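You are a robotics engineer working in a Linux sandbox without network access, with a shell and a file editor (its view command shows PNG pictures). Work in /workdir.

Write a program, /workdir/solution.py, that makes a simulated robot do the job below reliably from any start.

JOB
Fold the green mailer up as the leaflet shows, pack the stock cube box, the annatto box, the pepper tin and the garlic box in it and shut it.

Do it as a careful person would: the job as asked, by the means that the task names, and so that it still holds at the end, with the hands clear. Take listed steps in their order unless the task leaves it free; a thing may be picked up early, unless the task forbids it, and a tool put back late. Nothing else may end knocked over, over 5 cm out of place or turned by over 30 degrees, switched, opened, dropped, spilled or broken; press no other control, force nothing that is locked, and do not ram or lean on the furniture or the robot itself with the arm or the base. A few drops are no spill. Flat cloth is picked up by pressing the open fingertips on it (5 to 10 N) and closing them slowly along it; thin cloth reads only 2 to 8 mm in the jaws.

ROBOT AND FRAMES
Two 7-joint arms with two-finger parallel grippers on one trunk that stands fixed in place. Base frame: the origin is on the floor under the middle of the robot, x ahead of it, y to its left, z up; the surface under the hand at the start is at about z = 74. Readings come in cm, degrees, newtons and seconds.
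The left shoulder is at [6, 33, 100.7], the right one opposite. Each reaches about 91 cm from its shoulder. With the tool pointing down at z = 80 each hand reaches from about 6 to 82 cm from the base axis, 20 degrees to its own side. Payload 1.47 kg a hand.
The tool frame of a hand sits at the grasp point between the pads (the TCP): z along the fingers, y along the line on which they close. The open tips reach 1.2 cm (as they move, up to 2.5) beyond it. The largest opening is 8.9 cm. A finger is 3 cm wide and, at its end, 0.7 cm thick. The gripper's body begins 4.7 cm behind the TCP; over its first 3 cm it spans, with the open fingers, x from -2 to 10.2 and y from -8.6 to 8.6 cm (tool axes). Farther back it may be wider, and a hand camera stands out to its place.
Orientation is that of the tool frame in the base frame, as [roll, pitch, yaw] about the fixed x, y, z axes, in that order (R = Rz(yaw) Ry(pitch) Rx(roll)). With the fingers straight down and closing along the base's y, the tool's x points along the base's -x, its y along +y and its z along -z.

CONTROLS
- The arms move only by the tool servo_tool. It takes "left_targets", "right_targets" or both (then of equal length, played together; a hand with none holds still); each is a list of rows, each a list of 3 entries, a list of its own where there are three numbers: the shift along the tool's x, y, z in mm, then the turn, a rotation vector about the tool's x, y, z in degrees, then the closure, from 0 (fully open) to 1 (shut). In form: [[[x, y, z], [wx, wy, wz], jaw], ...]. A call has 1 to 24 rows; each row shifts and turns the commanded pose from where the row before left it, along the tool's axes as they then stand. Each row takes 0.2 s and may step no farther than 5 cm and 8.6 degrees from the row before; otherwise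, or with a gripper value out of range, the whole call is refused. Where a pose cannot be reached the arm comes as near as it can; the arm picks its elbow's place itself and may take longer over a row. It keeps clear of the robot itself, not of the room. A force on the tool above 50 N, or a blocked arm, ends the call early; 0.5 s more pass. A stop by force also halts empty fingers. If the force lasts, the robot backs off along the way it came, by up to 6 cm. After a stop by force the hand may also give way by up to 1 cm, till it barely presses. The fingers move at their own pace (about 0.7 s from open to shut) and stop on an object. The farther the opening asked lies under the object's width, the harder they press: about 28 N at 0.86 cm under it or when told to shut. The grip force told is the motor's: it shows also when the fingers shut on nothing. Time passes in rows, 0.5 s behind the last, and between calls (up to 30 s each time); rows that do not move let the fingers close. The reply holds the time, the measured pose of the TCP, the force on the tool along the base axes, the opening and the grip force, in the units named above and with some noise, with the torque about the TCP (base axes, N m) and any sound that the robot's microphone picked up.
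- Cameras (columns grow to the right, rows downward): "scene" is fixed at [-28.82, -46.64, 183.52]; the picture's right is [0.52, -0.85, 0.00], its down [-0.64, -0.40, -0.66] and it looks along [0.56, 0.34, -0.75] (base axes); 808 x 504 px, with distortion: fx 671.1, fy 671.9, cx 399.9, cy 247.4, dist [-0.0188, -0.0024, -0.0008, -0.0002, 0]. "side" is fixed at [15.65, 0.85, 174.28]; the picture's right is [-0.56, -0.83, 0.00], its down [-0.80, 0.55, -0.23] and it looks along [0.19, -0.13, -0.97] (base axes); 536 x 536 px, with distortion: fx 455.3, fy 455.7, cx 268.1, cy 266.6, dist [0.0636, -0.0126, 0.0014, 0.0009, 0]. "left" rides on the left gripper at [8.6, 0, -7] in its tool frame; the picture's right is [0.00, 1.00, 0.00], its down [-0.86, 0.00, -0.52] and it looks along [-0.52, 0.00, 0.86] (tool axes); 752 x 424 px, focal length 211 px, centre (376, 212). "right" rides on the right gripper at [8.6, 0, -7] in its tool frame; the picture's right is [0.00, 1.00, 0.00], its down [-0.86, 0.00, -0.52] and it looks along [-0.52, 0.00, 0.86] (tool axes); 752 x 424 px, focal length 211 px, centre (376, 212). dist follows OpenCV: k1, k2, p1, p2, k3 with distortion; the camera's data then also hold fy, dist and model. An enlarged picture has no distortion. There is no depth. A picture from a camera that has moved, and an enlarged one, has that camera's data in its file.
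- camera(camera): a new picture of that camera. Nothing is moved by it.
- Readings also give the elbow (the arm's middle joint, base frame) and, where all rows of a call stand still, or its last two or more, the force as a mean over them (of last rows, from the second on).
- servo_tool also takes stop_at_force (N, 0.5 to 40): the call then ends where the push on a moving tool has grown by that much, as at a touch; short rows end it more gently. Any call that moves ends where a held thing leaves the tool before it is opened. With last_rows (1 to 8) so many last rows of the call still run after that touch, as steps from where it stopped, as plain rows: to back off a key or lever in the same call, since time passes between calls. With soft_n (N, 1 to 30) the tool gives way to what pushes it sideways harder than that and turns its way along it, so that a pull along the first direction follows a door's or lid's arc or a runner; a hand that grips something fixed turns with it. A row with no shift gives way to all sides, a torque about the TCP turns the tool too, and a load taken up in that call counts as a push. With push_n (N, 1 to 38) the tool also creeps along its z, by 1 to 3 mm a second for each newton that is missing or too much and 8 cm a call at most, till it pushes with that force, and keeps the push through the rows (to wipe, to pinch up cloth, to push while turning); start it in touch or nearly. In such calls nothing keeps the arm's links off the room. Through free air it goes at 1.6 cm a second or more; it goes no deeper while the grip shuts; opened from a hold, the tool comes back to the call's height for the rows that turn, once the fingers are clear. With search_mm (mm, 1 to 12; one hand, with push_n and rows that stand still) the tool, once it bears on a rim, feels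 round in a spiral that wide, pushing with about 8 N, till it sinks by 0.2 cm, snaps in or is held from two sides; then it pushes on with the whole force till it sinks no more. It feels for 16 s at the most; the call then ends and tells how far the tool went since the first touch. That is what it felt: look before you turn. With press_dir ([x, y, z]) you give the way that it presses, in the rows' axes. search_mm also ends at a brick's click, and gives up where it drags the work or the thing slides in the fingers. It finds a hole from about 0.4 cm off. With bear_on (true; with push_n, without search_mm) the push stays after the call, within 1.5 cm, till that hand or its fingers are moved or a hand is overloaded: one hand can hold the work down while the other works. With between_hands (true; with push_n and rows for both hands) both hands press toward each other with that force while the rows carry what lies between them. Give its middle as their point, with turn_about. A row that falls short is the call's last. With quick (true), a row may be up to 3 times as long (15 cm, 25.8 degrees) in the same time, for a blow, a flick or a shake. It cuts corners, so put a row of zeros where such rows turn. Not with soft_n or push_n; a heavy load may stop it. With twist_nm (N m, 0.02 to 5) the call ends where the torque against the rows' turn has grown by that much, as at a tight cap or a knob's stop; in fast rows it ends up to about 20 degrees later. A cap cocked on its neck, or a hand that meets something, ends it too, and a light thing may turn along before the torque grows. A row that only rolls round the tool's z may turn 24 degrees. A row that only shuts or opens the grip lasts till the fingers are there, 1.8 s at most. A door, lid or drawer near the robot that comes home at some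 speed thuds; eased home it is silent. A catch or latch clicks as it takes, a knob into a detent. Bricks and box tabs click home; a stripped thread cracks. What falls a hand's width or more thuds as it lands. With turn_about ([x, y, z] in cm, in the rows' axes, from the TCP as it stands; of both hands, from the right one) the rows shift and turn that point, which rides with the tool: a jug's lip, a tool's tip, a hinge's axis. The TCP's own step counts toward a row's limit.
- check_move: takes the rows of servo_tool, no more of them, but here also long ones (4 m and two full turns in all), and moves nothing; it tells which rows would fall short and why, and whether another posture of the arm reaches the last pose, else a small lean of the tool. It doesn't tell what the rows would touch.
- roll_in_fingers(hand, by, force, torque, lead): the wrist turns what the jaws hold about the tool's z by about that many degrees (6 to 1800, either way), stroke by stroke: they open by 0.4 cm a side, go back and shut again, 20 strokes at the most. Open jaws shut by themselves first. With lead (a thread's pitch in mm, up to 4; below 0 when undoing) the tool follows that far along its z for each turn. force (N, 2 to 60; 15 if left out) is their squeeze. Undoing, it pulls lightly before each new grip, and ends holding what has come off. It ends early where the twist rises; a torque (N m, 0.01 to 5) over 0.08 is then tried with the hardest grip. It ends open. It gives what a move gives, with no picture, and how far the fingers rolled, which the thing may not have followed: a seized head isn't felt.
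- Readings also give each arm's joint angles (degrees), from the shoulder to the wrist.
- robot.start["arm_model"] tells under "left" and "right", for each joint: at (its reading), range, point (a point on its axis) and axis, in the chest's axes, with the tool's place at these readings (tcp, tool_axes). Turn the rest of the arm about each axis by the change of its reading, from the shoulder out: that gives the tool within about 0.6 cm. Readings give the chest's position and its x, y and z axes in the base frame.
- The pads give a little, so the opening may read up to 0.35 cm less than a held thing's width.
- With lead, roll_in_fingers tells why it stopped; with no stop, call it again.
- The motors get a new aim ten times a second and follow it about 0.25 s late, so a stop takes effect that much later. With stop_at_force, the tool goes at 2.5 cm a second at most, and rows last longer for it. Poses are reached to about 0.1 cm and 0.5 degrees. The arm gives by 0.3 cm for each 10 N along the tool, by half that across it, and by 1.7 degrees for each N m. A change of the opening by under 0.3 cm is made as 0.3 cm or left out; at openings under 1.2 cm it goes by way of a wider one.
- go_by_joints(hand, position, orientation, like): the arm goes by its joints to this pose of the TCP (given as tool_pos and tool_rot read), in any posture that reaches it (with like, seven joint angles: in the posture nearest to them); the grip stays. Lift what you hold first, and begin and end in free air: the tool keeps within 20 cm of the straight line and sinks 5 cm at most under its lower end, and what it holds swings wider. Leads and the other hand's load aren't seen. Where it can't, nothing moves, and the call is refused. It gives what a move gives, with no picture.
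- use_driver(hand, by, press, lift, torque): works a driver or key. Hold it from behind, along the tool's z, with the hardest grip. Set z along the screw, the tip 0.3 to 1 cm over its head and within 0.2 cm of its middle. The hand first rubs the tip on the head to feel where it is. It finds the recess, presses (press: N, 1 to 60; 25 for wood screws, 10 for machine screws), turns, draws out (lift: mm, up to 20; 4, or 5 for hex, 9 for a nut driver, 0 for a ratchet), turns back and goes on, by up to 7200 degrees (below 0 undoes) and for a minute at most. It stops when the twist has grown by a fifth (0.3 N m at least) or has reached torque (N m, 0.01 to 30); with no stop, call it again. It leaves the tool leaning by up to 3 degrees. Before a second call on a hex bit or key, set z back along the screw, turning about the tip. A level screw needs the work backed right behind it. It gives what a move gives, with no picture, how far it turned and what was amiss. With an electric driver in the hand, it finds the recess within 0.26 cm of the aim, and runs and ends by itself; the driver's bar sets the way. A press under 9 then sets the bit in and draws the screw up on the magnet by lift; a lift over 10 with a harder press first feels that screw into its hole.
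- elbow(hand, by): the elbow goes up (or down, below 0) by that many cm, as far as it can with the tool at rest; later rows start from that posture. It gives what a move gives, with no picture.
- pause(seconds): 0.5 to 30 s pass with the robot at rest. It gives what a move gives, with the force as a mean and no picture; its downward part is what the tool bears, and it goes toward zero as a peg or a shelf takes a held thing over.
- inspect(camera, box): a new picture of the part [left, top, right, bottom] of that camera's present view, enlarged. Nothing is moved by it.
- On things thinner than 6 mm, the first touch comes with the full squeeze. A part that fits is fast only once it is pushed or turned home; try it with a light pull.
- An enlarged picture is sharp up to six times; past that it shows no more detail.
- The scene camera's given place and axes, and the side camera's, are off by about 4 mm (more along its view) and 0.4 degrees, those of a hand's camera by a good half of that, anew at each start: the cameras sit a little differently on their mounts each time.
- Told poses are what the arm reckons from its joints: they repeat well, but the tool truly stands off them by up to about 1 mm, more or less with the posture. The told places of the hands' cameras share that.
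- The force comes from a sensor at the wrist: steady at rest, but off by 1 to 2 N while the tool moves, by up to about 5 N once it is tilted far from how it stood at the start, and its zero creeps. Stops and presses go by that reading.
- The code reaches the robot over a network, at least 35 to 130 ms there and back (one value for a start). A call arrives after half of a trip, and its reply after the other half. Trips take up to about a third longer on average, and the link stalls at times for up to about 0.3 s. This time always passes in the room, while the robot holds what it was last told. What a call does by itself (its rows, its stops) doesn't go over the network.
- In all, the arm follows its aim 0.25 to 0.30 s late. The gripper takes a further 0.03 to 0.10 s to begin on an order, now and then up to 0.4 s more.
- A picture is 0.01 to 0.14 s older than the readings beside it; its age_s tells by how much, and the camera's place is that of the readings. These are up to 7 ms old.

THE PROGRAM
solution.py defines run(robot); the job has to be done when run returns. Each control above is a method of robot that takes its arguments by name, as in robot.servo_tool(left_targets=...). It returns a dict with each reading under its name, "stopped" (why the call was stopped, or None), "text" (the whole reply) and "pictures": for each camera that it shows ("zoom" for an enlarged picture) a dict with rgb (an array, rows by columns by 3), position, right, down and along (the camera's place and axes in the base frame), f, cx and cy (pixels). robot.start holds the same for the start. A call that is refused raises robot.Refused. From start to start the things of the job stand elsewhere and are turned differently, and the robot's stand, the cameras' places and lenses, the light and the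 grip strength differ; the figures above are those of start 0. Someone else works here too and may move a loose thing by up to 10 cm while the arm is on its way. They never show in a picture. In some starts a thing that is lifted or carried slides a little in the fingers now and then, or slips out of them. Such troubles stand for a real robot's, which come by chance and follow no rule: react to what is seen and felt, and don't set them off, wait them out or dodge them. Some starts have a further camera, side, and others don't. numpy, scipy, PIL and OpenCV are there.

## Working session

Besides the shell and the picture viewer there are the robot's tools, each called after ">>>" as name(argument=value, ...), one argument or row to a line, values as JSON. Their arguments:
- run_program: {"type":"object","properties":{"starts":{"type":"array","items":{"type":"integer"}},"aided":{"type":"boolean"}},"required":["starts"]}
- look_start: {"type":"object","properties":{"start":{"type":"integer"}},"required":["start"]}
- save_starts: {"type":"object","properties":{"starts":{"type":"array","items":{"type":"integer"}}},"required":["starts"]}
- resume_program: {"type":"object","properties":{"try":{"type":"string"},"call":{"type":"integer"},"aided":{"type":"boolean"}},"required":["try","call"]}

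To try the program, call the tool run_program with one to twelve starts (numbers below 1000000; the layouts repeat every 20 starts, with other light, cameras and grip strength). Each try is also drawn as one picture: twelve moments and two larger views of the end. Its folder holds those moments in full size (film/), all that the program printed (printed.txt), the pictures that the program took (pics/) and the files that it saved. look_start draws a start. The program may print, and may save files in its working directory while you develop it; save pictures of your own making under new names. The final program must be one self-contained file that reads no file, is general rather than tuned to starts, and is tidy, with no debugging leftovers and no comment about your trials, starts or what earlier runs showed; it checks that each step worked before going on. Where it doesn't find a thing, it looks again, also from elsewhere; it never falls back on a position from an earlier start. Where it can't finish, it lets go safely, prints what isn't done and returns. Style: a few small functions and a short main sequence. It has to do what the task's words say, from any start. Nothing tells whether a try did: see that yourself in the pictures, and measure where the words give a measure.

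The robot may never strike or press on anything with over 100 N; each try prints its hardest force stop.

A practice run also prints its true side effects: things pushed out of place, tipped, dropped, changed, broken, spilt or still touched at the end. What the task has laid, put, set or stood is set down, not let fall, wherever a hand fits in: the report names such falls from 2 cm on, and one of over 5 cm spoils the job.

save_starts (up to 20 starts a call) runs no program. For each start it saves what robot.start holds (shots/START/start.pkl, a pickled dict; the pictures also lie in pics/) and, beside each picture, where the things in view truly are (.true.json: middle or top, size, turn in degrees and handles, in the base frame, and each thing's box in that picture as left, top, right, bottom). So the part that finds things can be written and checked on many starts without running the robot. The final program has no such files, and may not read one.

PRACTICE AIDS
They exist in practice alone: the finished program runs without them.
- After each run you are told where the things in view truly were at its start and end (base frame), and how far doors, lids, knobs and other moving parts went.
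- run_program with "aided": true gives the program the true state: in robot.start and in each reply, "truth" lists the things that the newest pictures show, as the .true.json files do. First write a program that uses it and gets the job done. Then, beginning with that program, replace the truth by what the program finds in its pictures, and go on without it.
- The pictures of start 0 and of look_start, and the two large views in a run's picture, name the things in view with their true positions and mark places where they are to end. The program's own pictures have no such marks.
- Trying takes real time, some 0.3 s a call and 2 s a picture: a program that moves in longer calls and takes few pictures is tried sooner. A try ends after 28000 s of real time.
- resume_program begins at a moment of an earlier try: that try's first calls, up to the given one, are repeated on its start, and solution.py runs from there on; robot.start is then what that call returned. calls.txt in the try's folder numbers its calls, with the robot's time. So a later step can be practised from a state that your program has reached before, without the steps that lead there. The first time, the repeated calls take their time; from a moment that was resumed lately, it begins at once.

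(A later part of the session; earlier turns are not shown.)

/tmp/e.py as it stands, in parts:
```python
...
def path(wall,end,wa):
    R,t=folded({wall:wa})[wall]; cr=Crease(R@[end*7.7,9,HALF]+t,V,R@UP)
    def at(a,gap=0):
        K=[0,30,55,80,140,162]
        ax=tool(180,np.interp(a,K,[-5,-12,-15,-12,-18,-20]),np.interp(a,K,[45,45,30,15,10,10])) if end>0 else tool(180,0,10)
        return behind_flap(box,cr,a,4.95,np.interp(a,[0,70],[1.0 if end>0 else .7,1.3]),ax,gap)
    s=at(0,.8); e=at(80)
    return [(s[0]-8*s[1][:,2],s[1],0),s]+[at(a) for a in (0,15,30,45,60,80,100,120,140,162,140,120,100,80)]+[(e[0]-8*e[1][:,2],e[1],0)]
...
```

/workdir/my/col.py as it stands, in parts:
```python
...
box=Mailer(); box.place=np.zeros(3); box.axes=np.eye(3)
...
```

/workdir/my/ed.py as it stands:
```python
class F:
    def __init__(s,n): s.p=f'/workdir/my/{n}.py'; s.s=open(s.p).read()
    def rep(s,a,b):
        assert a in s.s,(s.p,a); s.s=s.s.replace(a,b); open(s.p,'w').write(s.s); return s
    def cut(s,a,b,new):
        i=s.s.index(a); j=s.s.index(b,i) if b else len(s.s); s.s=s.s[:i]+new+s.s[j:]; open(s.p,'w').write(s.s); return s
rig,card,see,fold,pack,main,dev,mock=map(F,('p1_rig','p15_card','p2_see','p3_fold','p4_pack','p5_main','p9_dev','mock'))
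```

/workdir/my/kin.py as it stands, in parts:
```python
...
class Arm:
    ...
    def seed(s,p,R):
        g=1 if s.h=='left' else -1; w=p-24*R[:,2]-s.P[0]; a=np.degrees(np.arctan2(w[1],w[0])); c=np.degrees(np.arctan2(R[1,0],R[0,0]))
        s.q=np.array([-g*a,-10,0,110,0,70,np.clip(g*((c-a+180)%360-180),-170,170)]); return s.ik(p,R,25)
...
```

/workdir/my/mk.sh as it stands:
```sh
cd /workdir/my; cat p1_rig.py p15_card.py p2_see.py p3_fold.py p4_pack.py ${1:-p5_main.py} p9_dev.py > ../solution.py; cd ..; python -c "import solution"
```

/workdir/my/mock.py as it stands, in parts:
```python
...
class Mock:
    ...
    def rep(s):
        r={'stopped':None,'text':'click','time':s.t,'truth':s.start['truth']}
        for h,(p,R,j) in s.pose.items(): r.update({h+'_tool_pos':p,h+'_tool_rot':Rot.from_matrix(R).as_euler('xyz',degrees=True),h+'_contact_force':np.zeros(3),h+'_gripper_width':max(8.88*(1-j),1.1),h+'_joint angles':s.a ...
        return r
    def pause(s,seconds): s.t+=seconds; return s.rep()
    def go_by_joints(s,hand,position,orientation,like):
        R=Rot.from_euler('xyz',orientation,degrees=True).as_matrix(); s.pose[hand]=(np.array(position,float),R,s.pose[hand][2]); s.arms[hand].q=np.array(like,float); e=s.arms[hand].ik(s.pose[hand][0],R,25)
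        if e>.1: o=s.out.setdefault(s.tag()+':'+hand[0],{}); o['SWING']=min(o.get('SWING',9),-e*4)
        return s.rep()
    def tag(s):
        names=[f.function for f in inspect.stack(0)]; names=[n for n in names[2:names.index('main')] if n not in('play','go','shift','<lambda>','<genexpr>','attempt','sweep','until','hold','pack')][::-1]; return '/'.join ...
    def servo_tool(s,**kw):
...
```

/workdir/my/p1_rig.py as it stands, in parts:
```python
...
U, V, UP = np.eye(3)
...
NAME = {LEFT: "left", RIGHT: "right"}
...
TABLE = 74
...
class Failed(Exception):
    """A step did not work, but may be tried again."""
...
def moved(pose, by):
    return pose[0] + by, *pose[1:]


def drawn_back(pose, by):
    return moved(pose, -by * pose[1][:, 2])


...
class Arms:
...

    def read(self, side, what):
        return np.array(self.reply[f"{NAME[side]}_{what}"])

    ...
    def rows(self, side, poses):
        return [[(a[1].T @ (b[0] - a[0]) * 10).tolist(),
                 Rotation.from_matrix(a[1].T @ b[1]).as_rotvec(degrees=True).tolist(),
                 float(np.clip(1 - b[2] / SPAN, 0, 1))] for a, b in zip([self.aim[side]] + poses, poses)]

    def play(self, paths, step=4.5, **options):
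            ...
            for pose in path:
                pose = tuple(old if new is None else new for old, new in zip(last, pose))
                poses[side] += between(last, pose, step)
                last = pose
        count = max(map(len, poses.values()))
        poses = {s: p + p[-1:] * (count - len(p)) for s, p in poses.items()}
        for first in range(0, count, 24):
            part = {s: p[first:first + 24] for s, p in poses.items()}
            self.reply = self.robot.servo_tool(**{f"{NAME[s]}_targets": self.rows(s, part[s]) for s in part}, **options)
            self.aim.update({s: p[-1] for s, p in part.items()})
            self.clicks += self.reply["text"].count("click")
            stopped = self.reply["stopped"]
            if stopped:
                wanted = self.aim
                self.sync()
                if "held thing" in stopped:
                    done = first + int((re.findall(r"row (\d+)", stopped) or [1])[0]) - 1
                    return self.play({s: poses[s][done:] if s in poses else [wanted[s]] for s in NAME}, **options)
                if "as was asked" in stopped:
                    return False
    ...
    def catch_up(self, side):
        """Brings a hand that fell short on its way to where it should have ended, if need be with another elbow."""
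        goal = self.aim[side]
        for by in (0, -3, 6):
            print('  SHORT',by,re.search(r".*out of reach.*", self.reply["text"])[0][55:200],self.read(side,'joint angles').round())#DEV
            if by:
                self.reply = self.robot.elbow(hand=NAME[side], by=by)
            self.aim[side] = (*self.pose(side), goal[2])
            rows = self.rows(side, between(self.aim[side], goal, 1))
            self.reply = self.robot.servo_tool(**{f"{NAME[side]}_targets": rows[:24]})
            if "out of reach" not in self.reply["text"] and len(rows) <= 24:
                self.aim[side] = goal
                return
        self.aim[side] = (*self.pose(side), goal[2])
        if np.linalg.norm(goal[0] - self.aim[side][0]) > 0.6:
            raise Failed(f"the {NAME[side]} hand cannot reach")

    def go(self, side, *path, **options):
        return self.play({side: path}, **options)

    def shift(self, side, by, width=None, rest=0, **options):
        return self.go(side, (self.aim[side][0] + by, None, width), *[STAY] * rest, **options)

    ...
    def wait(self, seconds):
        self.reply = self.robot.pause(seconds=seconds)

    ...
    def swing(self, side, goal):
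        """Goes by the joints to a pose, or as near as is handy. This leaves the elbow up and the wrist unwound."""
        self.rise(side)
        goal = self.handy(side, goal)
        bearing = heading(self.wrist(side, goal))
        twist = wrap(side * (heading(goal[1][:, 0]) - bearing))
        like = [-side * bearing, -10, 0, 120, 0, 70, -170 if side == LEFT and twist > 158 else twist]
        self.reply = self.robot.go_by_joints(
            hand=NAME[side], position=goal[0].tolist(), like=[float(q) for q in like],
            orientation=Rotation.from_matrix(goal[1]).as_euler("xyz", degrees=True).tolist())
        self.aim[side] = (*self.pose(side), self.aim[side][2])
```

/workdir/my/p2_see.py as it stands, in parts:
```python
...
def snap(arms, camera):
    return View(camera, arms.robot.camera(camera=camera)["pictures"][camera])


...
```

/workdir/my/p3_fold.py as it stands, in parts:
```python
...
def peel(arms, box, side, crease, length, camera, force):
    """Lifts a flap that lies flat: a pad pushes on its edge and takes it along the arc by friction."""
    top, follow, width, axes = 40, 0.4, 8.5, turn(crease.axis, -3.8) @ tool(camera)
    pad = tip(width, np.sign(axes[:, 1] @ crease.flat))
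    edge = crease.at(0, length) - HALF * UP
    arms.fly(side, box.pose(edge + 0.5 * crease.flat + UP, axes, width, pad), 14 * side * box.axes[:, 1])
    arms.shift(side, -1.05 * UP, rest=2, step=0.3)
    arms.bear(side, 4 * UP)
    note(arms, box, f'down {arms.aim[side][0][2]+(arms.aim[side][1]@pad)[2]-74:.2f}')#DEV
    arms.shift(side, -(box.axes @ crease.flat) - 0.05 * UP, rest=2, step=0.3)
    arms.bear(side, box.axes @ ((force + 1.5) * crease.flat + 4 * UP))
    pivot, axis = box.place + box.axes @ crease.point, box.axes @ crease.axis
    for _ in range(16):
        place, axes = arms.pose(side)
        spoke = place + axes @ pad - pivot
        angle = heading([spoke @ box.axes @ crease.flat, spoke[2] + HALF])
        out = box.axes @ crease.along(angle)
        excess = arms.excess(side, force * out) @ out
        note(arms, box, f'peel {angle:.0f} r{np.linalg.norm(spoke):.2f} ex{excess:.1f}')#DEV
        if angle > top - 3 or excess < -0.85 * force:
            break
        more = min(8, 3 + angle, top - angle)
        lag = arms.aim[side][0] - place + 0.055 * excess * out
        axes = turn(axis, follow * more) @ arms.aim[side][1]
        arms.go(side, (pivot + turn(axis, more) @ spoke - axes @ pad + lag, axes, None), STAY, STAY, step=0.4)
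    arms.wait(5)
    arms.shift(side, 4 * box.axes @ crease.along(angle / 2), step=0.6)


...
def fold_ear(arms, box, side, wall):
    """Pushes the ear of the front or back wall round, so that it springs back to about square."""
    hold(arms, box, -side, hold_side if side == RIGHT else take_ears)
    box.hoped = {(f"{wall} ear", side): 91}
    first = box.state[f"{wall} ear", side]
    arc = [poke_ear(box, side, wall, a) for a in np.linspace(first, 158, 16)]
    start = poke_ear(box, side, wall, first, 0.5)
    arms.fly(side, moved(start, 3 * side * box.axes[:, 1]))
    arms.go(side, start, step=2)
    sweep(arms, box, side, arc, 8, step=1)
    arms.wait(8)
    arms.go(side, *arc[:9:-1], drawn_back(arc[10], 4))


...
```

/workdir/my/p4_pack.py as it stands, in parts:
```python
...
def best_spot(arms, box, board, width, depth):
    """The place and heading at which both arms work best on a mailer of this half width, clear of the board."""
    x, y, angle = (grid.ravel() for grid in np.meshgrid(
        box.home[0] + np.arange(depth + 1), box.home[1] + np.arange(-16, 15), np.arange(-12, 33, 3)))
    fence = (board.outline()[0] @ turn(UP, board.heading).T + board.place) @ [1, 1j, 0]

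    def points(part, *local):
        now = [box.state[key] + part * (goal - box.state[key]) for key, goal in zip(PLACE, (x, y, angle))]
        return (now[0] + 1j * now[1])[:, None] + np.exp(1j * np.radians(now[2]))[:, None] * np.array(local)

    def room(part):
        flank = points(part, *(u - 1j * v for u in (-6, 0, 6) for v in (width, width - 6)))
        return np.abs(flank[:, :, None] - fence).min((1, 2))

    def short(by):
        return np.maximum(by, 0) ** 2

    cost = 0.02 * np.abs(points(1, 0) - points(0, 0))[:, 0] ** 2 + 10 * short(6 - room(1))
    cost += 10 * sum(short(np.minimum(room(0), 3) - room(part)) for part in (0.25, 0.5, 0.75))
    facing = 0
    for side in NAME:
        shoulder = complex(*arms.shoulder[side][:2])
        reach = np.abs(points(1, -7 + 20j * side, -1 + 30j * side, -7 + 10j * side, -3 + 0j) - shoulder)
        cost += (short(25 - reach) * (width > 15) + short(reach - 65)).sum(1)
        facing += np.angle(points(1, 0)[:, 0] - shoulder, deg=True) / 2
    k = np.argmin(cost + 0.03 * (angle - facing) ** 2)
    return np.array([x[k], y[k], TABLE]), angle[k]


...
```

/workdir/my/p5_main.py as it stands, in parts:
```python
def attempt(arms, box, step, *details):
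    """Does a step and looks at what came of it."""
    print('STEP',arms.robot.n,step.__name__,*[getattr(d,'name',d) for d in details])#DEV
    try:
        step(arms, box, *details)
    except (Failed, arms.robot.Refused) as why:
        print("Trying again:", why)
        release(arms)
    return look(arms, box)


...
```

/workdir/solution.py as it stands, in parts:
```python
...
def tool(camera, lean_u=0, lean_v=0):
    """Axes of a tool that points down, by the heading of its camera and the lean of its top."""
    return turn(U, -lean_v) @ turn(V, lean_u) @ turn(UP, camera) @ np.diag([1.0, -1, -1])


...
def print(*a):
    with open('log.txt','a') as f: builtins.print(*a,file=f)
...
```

```bash
cd /workdir && head -c 7000 runs/062_start14/log.txt
```

```text
mounts -0.10 0.05 0.02 -0.08 -0.07 0.13 0.01 0.24 -0.07 -0.08 0.14 -0.17
FIND 28 [31.1 28.2] 3 front=0 back=-0 lid=-0
ITEMS 32 [31.1 28.2] 3 front=0 back=-0 lid=-0
STEP 32 crease_walls
LOOK 42 [31.1 28.2] 3 front=0 back=-0 lid=0
  down -0.39 Fl[-2  0 24] Fr[0 0 3]
  peel -2 r16.74 ex0.6 Fl[-1  0 23] Fr[-8  0  3]
  peel -2 r16.81 ex-0.3 Fl[-1  0 24] Fr[-7  3 -3]
  peel -1 r16.84 ex-0.4 Fl[-2  0 24] Fr[-7  2 -4]
  peel 3 r16.05 ex-7.4 Fl[-2  0 24]
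  peeled Fl[-1  0 24]
  0 Fl[-2  0 24]
  5 Fl[-2  0 24]
  10 Fl[-1  1 24]
  0 Fl[-2  0 24]
  4 Fl[-2  0 24]
  0
  0
  held
LOOK 86 [31.1 28.2] 3 front=-0 back=-0 lid=0
STEP 86 crease_walls
LOOK 97 [31.1 28.2] 3 front=-0 back=-0 lid=0
  down -0.52 Fl[ 2 -1 22] Fr[ 0 -1  3]
  peel -2 r16.71 ex1.1 Fl[ 2 -1 22] Fr[-9  0  4]
  peel -2 r16.77 ex0.2 Fl[ 2 -1 23] Fr[-8  3 -3]
  peel -1 r16.80 ex0.4 Fl[ 2 -1 23] Fr[-8  2 -5]
  peel 3 r16.05 ex-7.5 Fl[ 2  0 23]
  peeled Fl[ 2 -1 23]
  0 Fl[ 2  0 23]
  5 Fl[ 1  0 23]
  10 Fl[ 2  0 23]
  0 Fl[ 0  0 23]
  4 Fl[ 0  0 23]
  0
  0
  held
LOOK 142 [31.1 28.3] 3 front=-0 back=-0 lid=0
STEP 142 crease_walls
LOOK 153 [31.1 28.3] 3 front=-0 back=-0 lid=0
  down -0.43 Fl[ 0 -1 24] Fr[0 0 4]
  peel -2 r16.69 ex1.7 Fl[ 0 -1 23] Fr[-9  0  3]
  peel -2 r16.74 ex0.4 Fl[ 0 -1 23] Fr[-8  3 -1]
  peel -1 r16.79 ex-0.1 Fl[ 0 -1 23] Fr[-7  3 -4]
  peel 2 r16.42 ex-3.0 Fl[ 0 -1 23] Fr[-5 -1  0] M [ 0.1 -0.   0.3] 0 2
  peel 6 r16.37 ex-2.2 back=5 front=2 Fl[ 1 -1 23] Fr[-5  0  0] M [ 0.1 -0.   0.7] 0 6
  peel 14 r16.37 ex-1.2 back=11 front=5 Fl[ 1 -1 23] Fr[-6  0  0] M [ 0.2 -0.   1.4] 0 12
  peel 23 r16.41 ex-0.2 back=15 front=7 lid=4 Fl[ 1 -1 24] Fr[-8  0  1] M [ 0.4 -0.   2.2] 0 19
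  peel 31 r16.37 ex-1.1 back=24 Fl[ 1 -1 23] Fr[-7  0  2] M [ 0.7 -0.   2.9] 0 27
  peel 40 r16.27 ex-1.0 back=36 lid=2 Fl[ 1 -1 23] Fr[-6  0  3] M [ 1.1 -0.1  3.4] 0 36
  peeled back=11 front=0 Fl[ 1 -1 23] M [ 0.2 -0.1  1.2] 0 11
  0 back=31 front=2 Fl[ 0 -1 23] M [ 0.9 -0.   3.2] 0 32
  5 back=55 front=4 lid=4 Fl[ 1 -1 24] Fr[-2  0  1] M [ 2.7 -0.   5.1] 0 59
  10 back=86 Fl[ 1 -1 23] M [ 5.2 -0.1  5.7] 0 87
  0 back=71 front=17 lid=1 Fl[ 1 -1 23] Fr[1 1 2] M [ 3.7 -0.1  5.3] 0 71
  4 back=45 front=44 Fl[ 0 -1 23] Fr[0 1 3] M [ 1.7 -0.1  4. ] 0 46
  0 front=89
  0 Rfe=-6 front=140 Lfe=-6 Fr[-1  1  5]
  held Rfe=-8 Lfe=-8 Fr[0 0 5] M [ 0.3 -0.   0.1] 0 
LOOK 203 [31.2 28.3] 3 front=84 back=42 lid=-0
STEP 203 set_back
LOOK 214 [31.2 28.3] 3 front=83 back=42 lid=-0
  0 Rfe=-1 lid=7 front=83 back=124 Fr[-2 -1 22]
  0 lid=5 back=139 Rbe=-6 Fl[ 0 -1  4] Fr[-2 -1 22]
  4 back=137 lid=2 Fl[0 0 3] Fr[-2 -1 21]
  borne back=144 Rbe=-15 Fl[ 3  1 11] Fr[-2 -1 21]
  held back=146 Rbe=-22 Fl[3 1 8] Fr[-2 -1 21]
  STOP 232 stopped in row 5 (right hand): the held thing left the tool; the commanded 
LOOK 246 [31.1 28.3] 3 front=83 back=86 lid=2 Lbe=-9 Rbe=-9
SPOT [31.1 28.3] 3 -> [40.1 28.2] 18 [-31.  15.] [-51. -48.]
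LOOK 255 [31.1 28.3] 3 front=83 back=84 lid=1
LOOK 269 [40.1 28.2] 18 front=83 back=82 lid=1
SPOT [40.1 28.2] 18 -> [40.1 28.2] 18 [-31.  15.] [-51. -48.]
STEP 269 fold_ear -1 front
LOOK 279 [40.1 28.2] 18 front=83 back=82 lid=1
  0 Rfe=72 Lfe=-1 Lbe=-9 Rbe=-9 front=88 back=81 Fl[-1  0 23]
  8 Rfe=154 front=77 Fl[-1  0 23]
LOOK 294 [40.1 28.2] 18 front=76 back=82 lid=1 Rfe=92
STEP 294 fold_ear -1 back
  0 Rfe=92 Rbe=64 back=93 Fl[-1  0 23] Fr[ 2 -2  0]
  8 front=87 Rbe=151 back=75 Fl[-1  1 22] Fr[-3 -3  1]
LOOK 309 [40.1 28.3] 18 front=84 back=69 lid=1 Rbe=90
STEP 309 nudge back
  STOP 311 stopped in row 3 (left hand): the held thing left the tool; the commanded p
LOOK 322 [40.1 28.3] 18 front=83 back=69 lid=1
LOOK 333 [40.1 28.2] 18 front=84 back=69 lid=1
  0 Rbe=90 lid=7 front=83 back=92 Fr[-3  0 20]
  0 lid=2 back=86 Fr[-2  0 20]
LOOK 346 [40.1 28.2] 18 front=84 back=86 lid=2
STEP 346 fold_ear 1 front
  STOP 347 stopped in row 5 (right hand): the held thing left the tool; the commanded 
LOOK 359 [40.1 28.2] 18 front=83 back=86 lid=1
LOOK 368 [40.1 28.3] 18 front=84 back=86 lid=1
  0 Lfe=70 Rfe=90 Rbe=92 M [ 0.6 -0.1  0.2] -4 
  8 Lfe=154
LOOK 383 [40.1 28.3] 18 front=83 back=86 lid=1 Lfe=91
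STEP 383 fold_ear 1 back
  0 Lfe=91 Rbe=90 Lbe=69 M [-0.4 -0.1  0.2] 2 
  8 Lbe=155
  SHORT 0 n: row 7 (row 7: the arm would meet the robot's body; short by 2.6 cm and 0.0 degrees) [ -4. -18.   3. 175.  70.  12.  41.]
  SHORT -3 n: row 1 (row 1: the arm would meet the robot's body; short by 0.7 cm and 0.0 degrees) [ -4. -19.   4. 176.  69.  12.  42.]
  SHORT 6 n: row 1 (row 1: the arm would meet the robot's body; short by 0.8 cm and 0.0 degrees) [ -4. -19.   4. 176.  69.  12.  42.]
Trying again: the left hand cannot reach
  SHORT 0 n: row 1 (row 1: the arm would meet the robot's body; short by 1.2 cm and 0.0 degrees) [ -4. -19.   4. 176.  69.  12.  42.]
  SHORT -3 n: row 1 (row 1: the arm would meet the robot's body; short by 0.9 cm and 0.0 degrees) [ -4. -19.   4. 176.  69.  12.  42.]
  SHORT 6 n: row 1 (row 1: the arm would meet the robot's body; short by 0.9 cm and 0.0 degrees) [ -4. -19.   4. 176.  69.  12.  42.]
ll last):
    try: main(arms,box); print('DONE')
    until(arms, box, {(f"{wall} ear", LEFT): 80}, fold_ear, LEFT, wall)
    attempt(arms, box, step, *details)
    release(arms)
    arms.go(side, drawn_back(eased, 6), step=1.5)
    return self.play({side: path}, **options)
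    self.catch_up(side)
    raise Failed(f"the {NAME[side]} hand cannot reach")
<run_path>.Failed: the left hand cannot reach
 [array([ -4., -19.,   4., 176.,  69.,  12.,  42.]), array([  47.,   44.,   12.,   88.,  -17.,   45., -131.])]
  fail Lbe=92
```

```bash
cd /workdir && tail -n 40 runs/062_start4/log.txt | cut -c1-200
```

```text
  4 Lt=88 Li=22
  6 Li=68
  0 Li=110 Lt=70 Lfe=90 Lbe=90 Fl[-1 -1  6]
  w 0.93
LOOK 305 [39.3  8.9] 6 front=83 back=87 lid=1
STEP 305 click_home 1
  HEARD 310 'heard: click, click'
  pressed Lt=82 Li=97 Fl[-4  2 17]
LOOK 317 [39.3  8.9] 6 front=84 back=87 lid=1
STEP 317 roll_side -1
LOOK 329 [39.3  8.8] 6 front=88 back=88 lid=1
LOOK 338 [39.4  8.8] 6 front=88 back=88 lid=1
  behind front=88 M [-0.1  0.1  1.4] 0 8
  down Ri=5 Rt=6 Ro=10 M [-0.1  0.   0.3] 0 1
  0 Ro=81
  0 Ri=12 Rt=14 Ro=90 M [-0.1 -0.1  0.3] 0 1
  2 Rt=51
  4 Rt=95
  STOP 351 stopped in row 8 (right hand): the held thing left the tool; the commanded 
  6 Ri=53 Rt=99 back=88 Fl[1 2 0] Fr[-1 -1  2]
  0 Rt=72 Ri=108 Fl[1 2 0] Fr[-2 -4  9]
  w 0.93
LOOK 360 [39.3  8.8] 6 front=88 back=88 lid=1
STEP 360 click_home -1
  HEARD 361 'heard: click, click'
  pressed Rt=89 Ri=91 front=89 Fr[-4 -3 14]
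LOOK 372 [39.3  8.8] 6 front=89 back=89 lid=1
STEP 372 click_home -1
  pressed Fr[-4 -2 13]
LOOK 384 [39.3  8.8] 6 front=89 back=89 lid=1
STEP 384 click_home -1
  pressed Fr[-4 -2 13]
LOOK 396 [39.3  8.8] 6 front=90 back=90 lid=1
Traceback (most recent call last):
<run_path>.Stuck: click home did not work
 [array([  40.,   -2.,  -14.,  154.,   -1.,   28., -146.]), array([ 28., -33.,   9., 136.,   5.,  76., 118.])]
  fail
```

```bash
cd /workdir && for d in 057_start0 057_start17 058_start0 059_start17 059_start9 060_start11 060_start12 060_start14 061_start11 061_start14 061_start4 062_start4; do echo "= $d"; grep -E "^  (down -|peel )" runs/$d/log.txt | sed -e 's/Fl\[[^]]*\]//' -e 's/ M .*//' -e 's/ [a-z]*=[0-9-]*//g' -e 's/peel//' -e 's/ex[-0-9.]*//' -e 's/  */ /g' | head -7 | tr '\n' ';'; echo; done
```

```text
= 057_start0
 down -0.14 Fr[0 1 4]; -0 r16.49 Fr[-9 1 4]; 2 r16.39 Fr[-6 -1 0]; 7 r16.37 Fr[-7 1 0]; 15 r16.34 Fr[-6 0 0]; 23 r16.30 Fr[-7 1 1]; 31 r16.29 Fr[-6 1 1];
= 057_start17
 down -0.06 Fr[0 0 3]; -0 r16.48 Fr[-8 1 4]; 3 r15.90 ; down -0.08 Fr[ 0 -1 4]; -0 r16.49 Fr[-8 0 4]; 4 r16.12 ; down -0.13 Fr[0 0 3];
= 058_start0

= 059_start17
 down -0.11 Fr[-1 1 4]; -0 r16.45 Fr[-9 0 4]; 2 r16.43 Fr[-6 0 0]; 8 r16.42 Fr[-7 0 0]; 16 r16.38 Fr[-7 -1 1]; 24 r16.38 Fr[-8 0 2]; 33 r16.34 Fr[-6 0 2];
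= 059_start9
 down -0.42 Fr[0 0 3]; -2 r16.39 Fr[-8 -1 5]; -1 r16.32 Fr[-8 -1 1]; 1 r16.17 Fr[-7 -1 0]; 4 r16.15 Fr[-6 0 0]; 12 r16.10 Fr[-7 0 0]; 20 r16.13 Fr[-7 0 1];
= 060_start11

= 060_start12
 down -0.01 Fr[1 1 3]; -0 r16.51 Fr[-9 0 4]; 2 r16.46 Fr[-5 0 0]; 7 r16.40 Fr[-8 0 0]; 15 r16.43 Fr[-7 0 0]; 23 r16.41 Fr[-8 -1 2]; 32 r16.42 Fr[-6 0 2];
= 060_start14

= 061_start11
 down -0.17 Fr[ 0 -1 4]; 0 r16.59 Fr[-8 -2 5]; 2 r16.52 Fr[-7 -1 0]; 7 r16.50 Fr[-7 0 0]; 15 r16.50 Fr[-7 0 1]; 23 r16.54 Fr[-8 0 1]; 32 r16.63 Fr[-8 1 2];
= 061_start14

= 061_start4
 down -0.06 Fr[ 0 -1 4]; -0 r16.50 Fr[-9 0 5]; 2 r16.52 Fr[-5 0 0]; 7 r16.45 Fr[-8 1 0]; 15 r16.47 Fr[-7 1 1]; 23 r16.52 Fr[-8 0 2]; 32 r16.50 Fr[-7 0 2];
= 062_start4
 down -0.08 Fr[-1 -1 4]; -0 r16.36 Fr[-9 0 5]; 2 r16.36 Fr[-4 -2 0]; 8 r16.30 Fr[-7 0 0]; 16 r16.30 Fr[-8 -2 1]; 24 r16.30 Fr[-7 -1 1]; 32 r16.29 Fr[-6 -2 2];grep: runs/058_start0/log.txt: No such file or directory
```

```bash
cd /workdir && export OMP_NUM_THREADS=1 OPENBLAS_NUM_THREADS=1; cat my/kin.py; python my/mock.py 2>&1 | cut -c1-220
```

```text
import numpy as np, pickle
from scipy.spatial.transform import Rotation as Rot
D=pickle.load(open('/workdir/shots/3/start.pkl','rb'))['arm_model']
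def rodr(a,t):
    K=np.array([[0,-a[2],a[1]],[a[2],0,-a[0]],[-a[1],a[0],0]]); return np.eye(3)+np.sin(t)*K+(1-np.cos(t))*K@K
class Arm:
    def __init__(s,h):
        m=D[h]; s.h=h; s.at=np.array(m['at']); s.rng=np.array(m['range']); s.P=np.array(m['point'])+[0,0,100.7]; s.A=np.array(m['axis']); s.A/=np.linalg.norm(s.A,axis=1)[:,None]
        s.tcp=np.array(m['tcp'])+[0,0,100.7]; s.R=Rot.from_matrix(np.array(m['tool_axes']).T).as_matrix(); s.q=s.at.copy()
    def fk(s,q):
        R=np.eye(3); t=np.zeros(3); P=[];A=[]
        for p,a,d in zip(s.P,s.A,np.radians(q-s.at)):
            P.append(R@p+t); A.append(R@a); Q=rodr(a,d); t=t+R@(p-Q@p); R=R@Q
        return R@s.tcp+t,R@s.R,np.array(P),np.array(A)
    def ik(s,p,R,it=8):
        q=s.q.copy()
        for i in range(it):
            x,Q,P,A=s.fk(q); E=R@Q.T; w=np.array([E[2,1]-E[1,2],E[0,2]-E[2,0],E[1,0]-E[0,1]])/2
            e=np.r_[(p-x)/30,w]; J=np.r_[np.cross(A,x-P).T/30,A.T]
            g=np.zeros(7); g[2]=-q[2]*.05
            g+=(np.maximum(s.rng[:,0]+15-q,0)-np.maximum(q-s.rng[:,1]+15,0))*.8
            for rep in range(2):
                Ji=J.T@np.linalg.inv(J@J.T+1e-4*np.eye(6)); n=(np.eye(7)-Ji@J)@g
                d=np.degrees(Ji@e)+(n*min(1,4/max(abs(n).max(),1e-6)) if i<it-3 and not rep else 0)
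                sat=(q+d>s.rng[:,1])|(q+d<s.rng[:,0])
                if not sat.any(): break
                J[:,sat]=0
            q=np.clip(q+d*min(1,20/max(abs(d).max(),1e-6)),s.rng[:,0],s.rng[:,1])
        s.q=q; x,Q,s.pts,s.ax=s.fk(q)
        return np.linalg.norm(p-x)+np.linalg.norm(Rot.from_matrix(R@Q.T).as_rotvec())*20
    def track(s,p,R):
        q=s.q.copy(); steps=0
        for i in range(10):
            x,Q,P,A=s.fk(q); E=R@Q.T; w=np.array([E[2,1]-E[1,2],E[0,2]-E[2,0],E[1,0]-E[0,1]])/2
            e=np.r_[(p-x)/100,w]; J=np.r_[np.cross(A,x-P).T/100,A.T]
            if abs(e).max()<5e-4:
                g=np.maximum(s.rng[:,0]+8-q,0)-np.maximum(q-s.rng[:,1]+8,0); n=np.linalg.svd(J)[2][-1]
                if steps==2 or abs(n@g)<1e-3: break
                q=q+6*np.sign(n@g)*n; steps+=1; continue
            d=np.degrees(J.T@np.linalg.solve(J@J.T+2e-5*np.eye(6),e)); sat=(q+d>s.rng[:,1])|(q+d<s.rng[:,0])
            if sat.any(): J[:,sat]=0; d=np.degrees(J.T@np.linalg.solve(J@J.T+2e-5*np.eye(6),e))
            q=np.clip(q+d*min(1,15/max(abs(d).max(),1e-6)),s.rng[:,0],s.rng[:,1])
        s.q=q; x,Q,s.pts,s.ax=s.fk(q)
        return np.linalg.norm(p-x)+np.linalg.norm(Rot.from_matrix(R@Q.T).as_rotvec())*20
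    def seed(s,p,R):
        g=1 if s.h=='left' else -1; w=p-24*R[:,2]-s.P[0]; a=np.degrees(np.arctan2(w[1],w[0])); c=np.degrees(np.arctan2(R[1,0],R[0,0]))
        s.q=np.array([-g*a,-10,0,110,0,70,np.clip(g*((c-a+180)%360-180),-170,170)]); return s.ik(p,R,25)
    def spheres(s):
        P=s.pts; out=[]
        def cap(a,b,r): out.extend([np.r_[a+(b-a)*t,r] for t in np.linspace(0,1,int(np.linalg.norm(b-a)/3)+2)])
        cap(P[0]-[0,0,26],P[0],6.5); cap(P[0],P[2],5.5); n=len(out); cap(P[3],P[4],5); cap(P[4]-3*s.ax[5],P[4]+3*s.ax[5],4.5); cap(P[4],P[6]+9*s.ax[6],4.5); cap(P[6]+9*s.ax[6],P[6],4.5)
        return np.array(out),n
def box(x,y,z,d=.9):
    g=[np.linspace(a,b,int(abs(b-a)/d)+2) for a,b in(x,y,z)]; G=np.stack(np.meshgrid(*g,indexing='ij'),-1)
    m=np.ones(G.shape[:3],bool); m[1:-1,1:-1,1:-1]=0; return G[m]
BODY=np.r_[box((-2.4,2.4),(-5.15,5.15),(-9,-4.7)),box((-3.5,3.5),(-4.6,4.6),(-15,-9)),box((-5.7,-3.4),(-2,2),(-12,-8.2)),box((7.5,10.8),(-1.2,1.2),(-10,-6.6)),[[3.5+4*t,y,-14+5*t] for t in np.linspace(0,1,7) for y in(-1,1)]]
def gripper(j):
    "fingers, rest"
    w=4.44*(1-j); r=np.interp(j,[0,.1,.2,.35,.5,.7,.85,1],[1.22,1.57,1.85,2.16,2.38,2.53,2.54,2.47])
    ky,kz=np.interp(j,[0,.5,1],[8.7,7.2,5.15]),np.interp(j,[0,.5,1],[-7,-5,-3.7])
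    f=np.r_[box((-1.55,1.55),(w,w+.68),(r-4.07,r),.5),box((-.8,.8),(w+.68,w+1.3),(r-4.07,r-.92),.5)]
    k=np.array([[x,y,z] for (a,b,xx) in(((w+1.6,r-4.57),(w+3.2,r-5.77),1.5),((w+3.2,r-5.77),(ky,kz),.6)) for t in np.linspace(0,1,4) for y,z in[np.array(a)*(1-t)+np.array(b)*t] for x in(-xx,xx)])
    return np.r_[f,f*[1,-1,1]],np.r_[k,k*[1,-1,1],BODY]
def clearance(arms,poses):
    from scipy.spatial import cKDTree
    from scipy.spatial.distance import cdist
    G={h:np.concatenate(gripper(j))@R.T+p for h,(p,R,j) in poses.items()}; S={h:arms[h].spheres() for h in arms}; o={}
    o['hands']=cKDTree(G['left']).query(G['right'][::2])[0].min()
    a,b=S['left'][0],S['right'][0]; o['arms']=(cdist(a[:,:3],b[:,:3])-a[:,3:]-b[:,3]).min()
    for h,k in(('left','right'),('right','left')):
        o[h[0]+'hand-arm']=(cdist(S[k][0][:,:3],G[h])-S[k][0][:,3:]).min(); own=S[h][0][:S[h][1]]
        o[h[0]+'hand-own']=(cdist(own[:,:3],G[h])-own[:,3:]).min()
    return o
crease_walls/lift:r rhand-arm 9:4 11:4 2:3 3:3 19:3 0:2 +14|arms 11:2 19:2 9:1 2:0
fold_ear:r hands 0:0 1:0 2:0 3:0 4:0 5:0 +14
fold_wing:r rhand-arm 0:1 1:1 2:1 3:1 4:1 5:1 +14
look/park:l lJ4 9:3 14:3 5:2 1:1 2:1 3:1 +4
fold_ear:l lJ4 9:4 14:4 5:2 1:1 2:1 3:1 +1|arms 9:1 3:0 5:0 10:0 15:0 16:0 +1
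roll_side:l lJ7 11:3 13:3 1:2 2:2 19:2 10:1 +5
look/park:r rJ1 2:4|rik 2:8|rJ7 9:1|arms 14:1
crease_tuck:r arms 10:2 3:1 9:1 11:1 13:1 14:1 +5|rhand-arm 10:1 11:0 13:0 19:0
crease_walls/look:r rJ7 9:1
tuck_in/release:r arms 19:1 10:0
tuck_in/release:l arms 19:1 10:0
crease_walls:r rhand-arm 11:0
shift_mailer/shift_mailer:r hands 12:0
set_back:l lJ4 14:1|lhand-arm 17:1
tuck_in:r arms 19:1
```

```bash
cd /workdir && export OMP_NUM_THREADS=1 OPENBLAS_NUM_THREADS=1; sed -n '368,402p' runs/062_start14/joints.txt | cut -c1-44 | tr -s ' ' | tr '\n' ';'; python - <<'E'
import sys; sys.path.insert(0,'my')
from kin import *
import solution as S
a=Arm('left'); print(a.rng)
for lean in (0,-8,-15):
  for h in (3,7,14,29):
    o=[]
    for d in (22,25,28,31,34):
        R=S.tool(90,lean,12); p=np.array([6+d,33,74+h]); a.seed(p,R); w=p-24*R[:,2]-a.P[0]; o.append('%.0f:%.0f'%(np.linalg.norm(w[:2]),a.q[3]))
    print(lean,h,*o)
E
```

```text
[[-175.  175.]
 [-116.  118.]
 [-175.  175.]
 [  -3.  181.]
 [-175.  175.]
 [ -95.  178.]
 [-175.  175.]]
0 3 23:170 25:165 28:165 31:160 34:154
0 7 23:157 25:165 28:165 31:159 34:154
0 14 23:169 25:165 28:160 31:155 34:150
0 29 23:147 25:144 28:140 31:136 34:132
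-8 3 19:110 22:172 25:165 28:164 31:159
-8 7 19:176 22:170 25:166 28:165 31:160
-8 14 19:169 22:169 25:167 28:162 31:157
-8 29 19:152 22:150 25:147 28:143 31:139
-15 3 17:110 19:110 22:172 25:165 28:160
-15 7 17:110 19:110 22:171 25:165 28:164
-15 14 17:175 19:173 22:171 25:167 28:163
-15 29 17:157 19:155 22:152 25:149 28:145
```

```bash
cd /workdir/my && export OMP_NUM_THREADS=1 OPENBLAS_NUM_THREADS=1; python - <<'E'
from ed import *
rig.rep('''    def read(self, side, what):''','''    def call(self, control, **details):
        try:
            self.reply = {**self.reply, **getattr(self.robot, control)(**details)}
        except self.robot.Refused as why:
            raise Failed(why) from why
        self.clicks += self.reply["text"].count("click")
        return self.reply

    def read(self, side, what):''')
rig.rep('''            self.reply = self.robot.servo_tool(**{f"{NAME[s]}_targets": self.rows(s, part[s]) for s in part}, **options)
''','''            self.call("servo_tool", **{f"{NAME[s]}_targets": self.rows(s, part[s]) for s in part}, **options)
''')
rig.rep('''            self.clicks += self.reply["text"].count("click")
            stopped''','''            stopped''')
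rig.rep('self.reply = self.robot.elbow(hand','self.call("elbow", hand')
rig.rep('self.reply = self.robot.servo_tool(**{f','self.call("servo_tool", **{f')
rig.rep('self.reply = self.robot.pause(seconds','self.call("pause", seconds')
rig.rep('''self.reply = self.robot.go_by_joints(
            hand=NAME[side], position=goal[0].tolist(), like=[float(q) for q in like],
            orientation''','''self.call("go_by_joints", hand=NAME[side], position=goal[0].tolist(), like=[float(q) for q in like],
                  orientation''')
see.rep('arms.robot.camera(camera=camera)','arms.call("camera", camera=camera)')
main.rep('except (Failed, arms.robot.Refused) as why','except Failed as why')
fold.rep('''    arms.shift(side, -(box.axes @ crease.flat) - 0.05 * UP, rest=2, step=0.3)
''','''    down, inward = arms.aim[side], -box.axes @ crease.flat
    sunk = TABLE - (down[0] + down[1] @ pad)[2]
    hop = (sunk + 0.12) * UP * (sunk > 0.27)  # the finger came down beyond the table's edge
    arms.go(side, *[moved(down, by) for by in (hop, hop + 0.7 * inward, 0.7 * inward, inward - 0.05 * UP)],
            STAY, STAY, step=0.3)
''')
fold.rep('''    arms.wait(5)
    arms.shift(side, 4 * box.axes''','''    if angle < top - 8:
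        raise Failed("the edge slipped off the finger")
    arms.wait(5)
    arms.shift(side, 4 * box.axes''')
fold.rep("arms.go(side, *arc[:9:-1], drawn_back(arc[10], 4))","arms.go(side, *arc[:9:-1], moved(arc[10], 4 * UP))")
pack.rep("-7 + 10j * side","-10 + 13j * side")
E
cd ..; sh my/mk.sh; python my/mock.py 2>&1 | cut -c1-200|grep -E "J4|ik|SWING"; python my/mock.py 9 14 5 | grep -E "^[0-9]"; sed -n 1,60p my/col.py | head -50
```

```text
look/park:r rJ1 2:4|rik 2:8|rJ7 9:1|arms 14:1
set_back/call:l lJ4 14:1|lhand-arm 17:1
14 [31.1 28.2] 3 -> [41.1 28.2] 15 [-33.  14.] [-50. -50.]
14 [41.1 28.2] 15 -> [41.1 28.2] 15 [-33.  14.] [-50. -50.]
14 [41.1 28.2] 15 -> [34.1 28.2] 27 [-23.  17.] [-53. -42.]
14 [34.1 28.2] 27 -> [34.1 28.2] 27 [-23.  17.] [-53. -42.]
5 [33.3 14.6] -3 -> [44.3 22.6] 21 [-32.  23.] [-56. -38.]
5 [44.3 22.6] 21 -> [44.3 22.6] 21 [-32.  23.] [-56. -38.]
5 [44.3 22.6] 21 -> [36.3 22.6] 21 [-25.  21.] [-48. -41.]
5 [36.3 22.6] 21 -> [36.3 22.6] 21 [-25.  21.] [-48. -41.]
9 [40.1 22.7] -19 -> [40.1 29.7] 6 [-34.   7.] [-40. -59.]
9 [40.1 29.7] 6 -> [41.1 28.7] 15 [-33.  13.] [-50. -51.]
9 [41.1 28.7] 15 -> [41.1 28.7] 15 [-33.  13.] [-50. -51.]
9 [41.1 28.7] 15 -> [40.1 24.7] 24 [-28.  21.] [-55. -39.]
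9 [40.1 24.7] 24 -> [40.1 24.7] 24 [-28.  21.] [-55. -39.]
import sys; sys.path.insert(0,'/workdir/my')
from kin import gripper
from scipy.spatial import cKDTree
exec(open('/workdir/solution.py').read()); import builtins; print=builtins.print
def fill(o):
    g=np.stack(np.meshgrid(np.arange(o[:,0].min(),o[:,0].max(),.3),np.arange(o[:,1].min(),o[:,1].max(),.3)),-1).reshape(-1,2)
    g=[p for p in g if cv2.pointPolygonTest(o[:,:2].astype('f'),tuple(p),False)>0]
    e=[a+(b-a)*t for a,b in zip(o[:,:2],np.roll(o[:,:2],1,0)) for t in np.arange(0,1,.2/np.linalg.norm(b-a))]
    g=np.array(g+e); return np.c_[g,np.full(len(g),.15)]
FILL={k:fill(p[2]) for k,p in PANELS.items()}
box=Mailer(); box.place=np.zeros(3); box.axes=np.eye(3)
def near(pose,angles,skip=(),lim=1.3):
    F=folded(angles); f,b=[cKDTree(g@pose[1].T+pose[0]) for g in gripper(1-pose[2]/8.88)]; o={}
    for k,P in FILL.items():
        Q=P@F[k][0].T+F[k][1]; d=b.query(Q)[0].min()
        if k not in skip: d=min(d,f.query(Q)[0].min())
        if d-.15<lim: o[short(k)]=round(float(d-.15),1)
    if b.data[:,2].min()<4: o['low']=round(float(b.data[:,2].min()),1)
    return o
def sdf(P,pose):
    q=(P-pose[0])@pose[1]; w=pose[2]/2; r=tip(pose[2])[2]; x,y,z=q[:,0],abs(q[:,1]),q[:,2]
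    def bx(x,y,z,X,Y,Z,rad=0):
        d=np.stack([np.maximum(lo+rad*k-c,c-hi+rad*k) for c,(lo,hi),k in((x,X,1),(y,Y,0),(z,Z,1))]); 
        if rad: d=np.stack([np.hypot(np.maximum(d[0],0),np.maximum(d[2],0))+np.minimum(np.maximum(d[0],d[2]),0)-rad,d[1]])
        return np.linalg.norm(np.maximum(d,0),axis=0)+np.minimum(d.max(0),0)
    def seg(a,b,rad,X):
        a,b=np.array(a),np.array(b); p=np.c_[y,z]-a; t=np.clip(p@(b-a)/((b-a)@(b-a)),0,1); d=np.stack([np.linalg.norm(p-t[:,None]*(b-a),axis=1)-rad,abs(x)-X])
        return np.linalg.norm(np.maximum(d,0),axis=0)+np.minimum(d.max(0),0)
    ky,kz=np.interp(w,[0,2.2,4.44],[5.15,7.2,8.7]),np.interp(w,[0,2.2,4.44],[-3.7,-5,-7])
    return np.min([bx(x,y,z,(-1.55,1.55),(w,w+.68),(r-4.07,r),.4),bx(x,y,z,(-.8,.8),(w,w+1.3),(r-4.07,r-.92)),seg((w+1,r-4.5),(w+2.6,r-5.8),.6,1.5),seg((w+1,r-4.5),(2,-6.5),.6,1.5),seg((w+2.6,r-5.8),(ky-.6,kz),.6,.6),
        bx(x,y,z,(-2.4,2.4),(-9,5.15),(-9,-4.7)),bx(x,y,z,(-3.5,3.5),(-9,4.6),(-25,-9)),bx(x,y,z,(-5.7,0),(-9,2),(-12,-8.2)),bx(x,y,z,(7.5,10.8),(-9,1.2),(-10,-6.6)),bx(x,y,z,(0,8),(-9,1),(-14,-9))],axis=0)
def gap(pose,A,keys):
    F=folded(A); return sdf(np.concatenate([FILL[k]@F[k][0].T+F[k][1] for k in keys]),pose).min()-.15
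def pushsim(path,A,key,off=np.zeros(3),watch=()):
    A=dict(A); a=top=A.get(key,0); a0=a; o={}; tr=[]
    for i,(p,q) in enumerate(zip(path,path[1:])):
        for P in between(p,q,.25):
            P=(P[0]+off,P[1],P[2]); g=lambda b:gap(P,{**A,key:b},[key]); rest=max(a0,.66*top-15)
            if g(a)<-.03:
                ok=[b for d in range(1,40) for b in(a+d,a-d) if b<173 and g(b)>=-.03][:1]
                if not ok: o.setdefault('JAM',i)
                else: a=ok[0]
            while abs(a-rest)>2 and g(a+2*np.sign(rest-a))>=-.03: a+=2*np.sign(rest-a)
            top=max(top,a)
            for k in watch:
                d=gap(P,{**A,key:a},[k])
                if d<o.get(short(k),(.5,))[0]: o[short(k)]=(round(float(d),1),i)
        tr.append(int(a))
    return tr,o
```

```bash
cd /workdir/my && python - <<'E'
from ed import *
mock.rep("not in('play',","not in('call','play',")
E
cd ..; sh my/mk.sh
```

```text
(no output)
```

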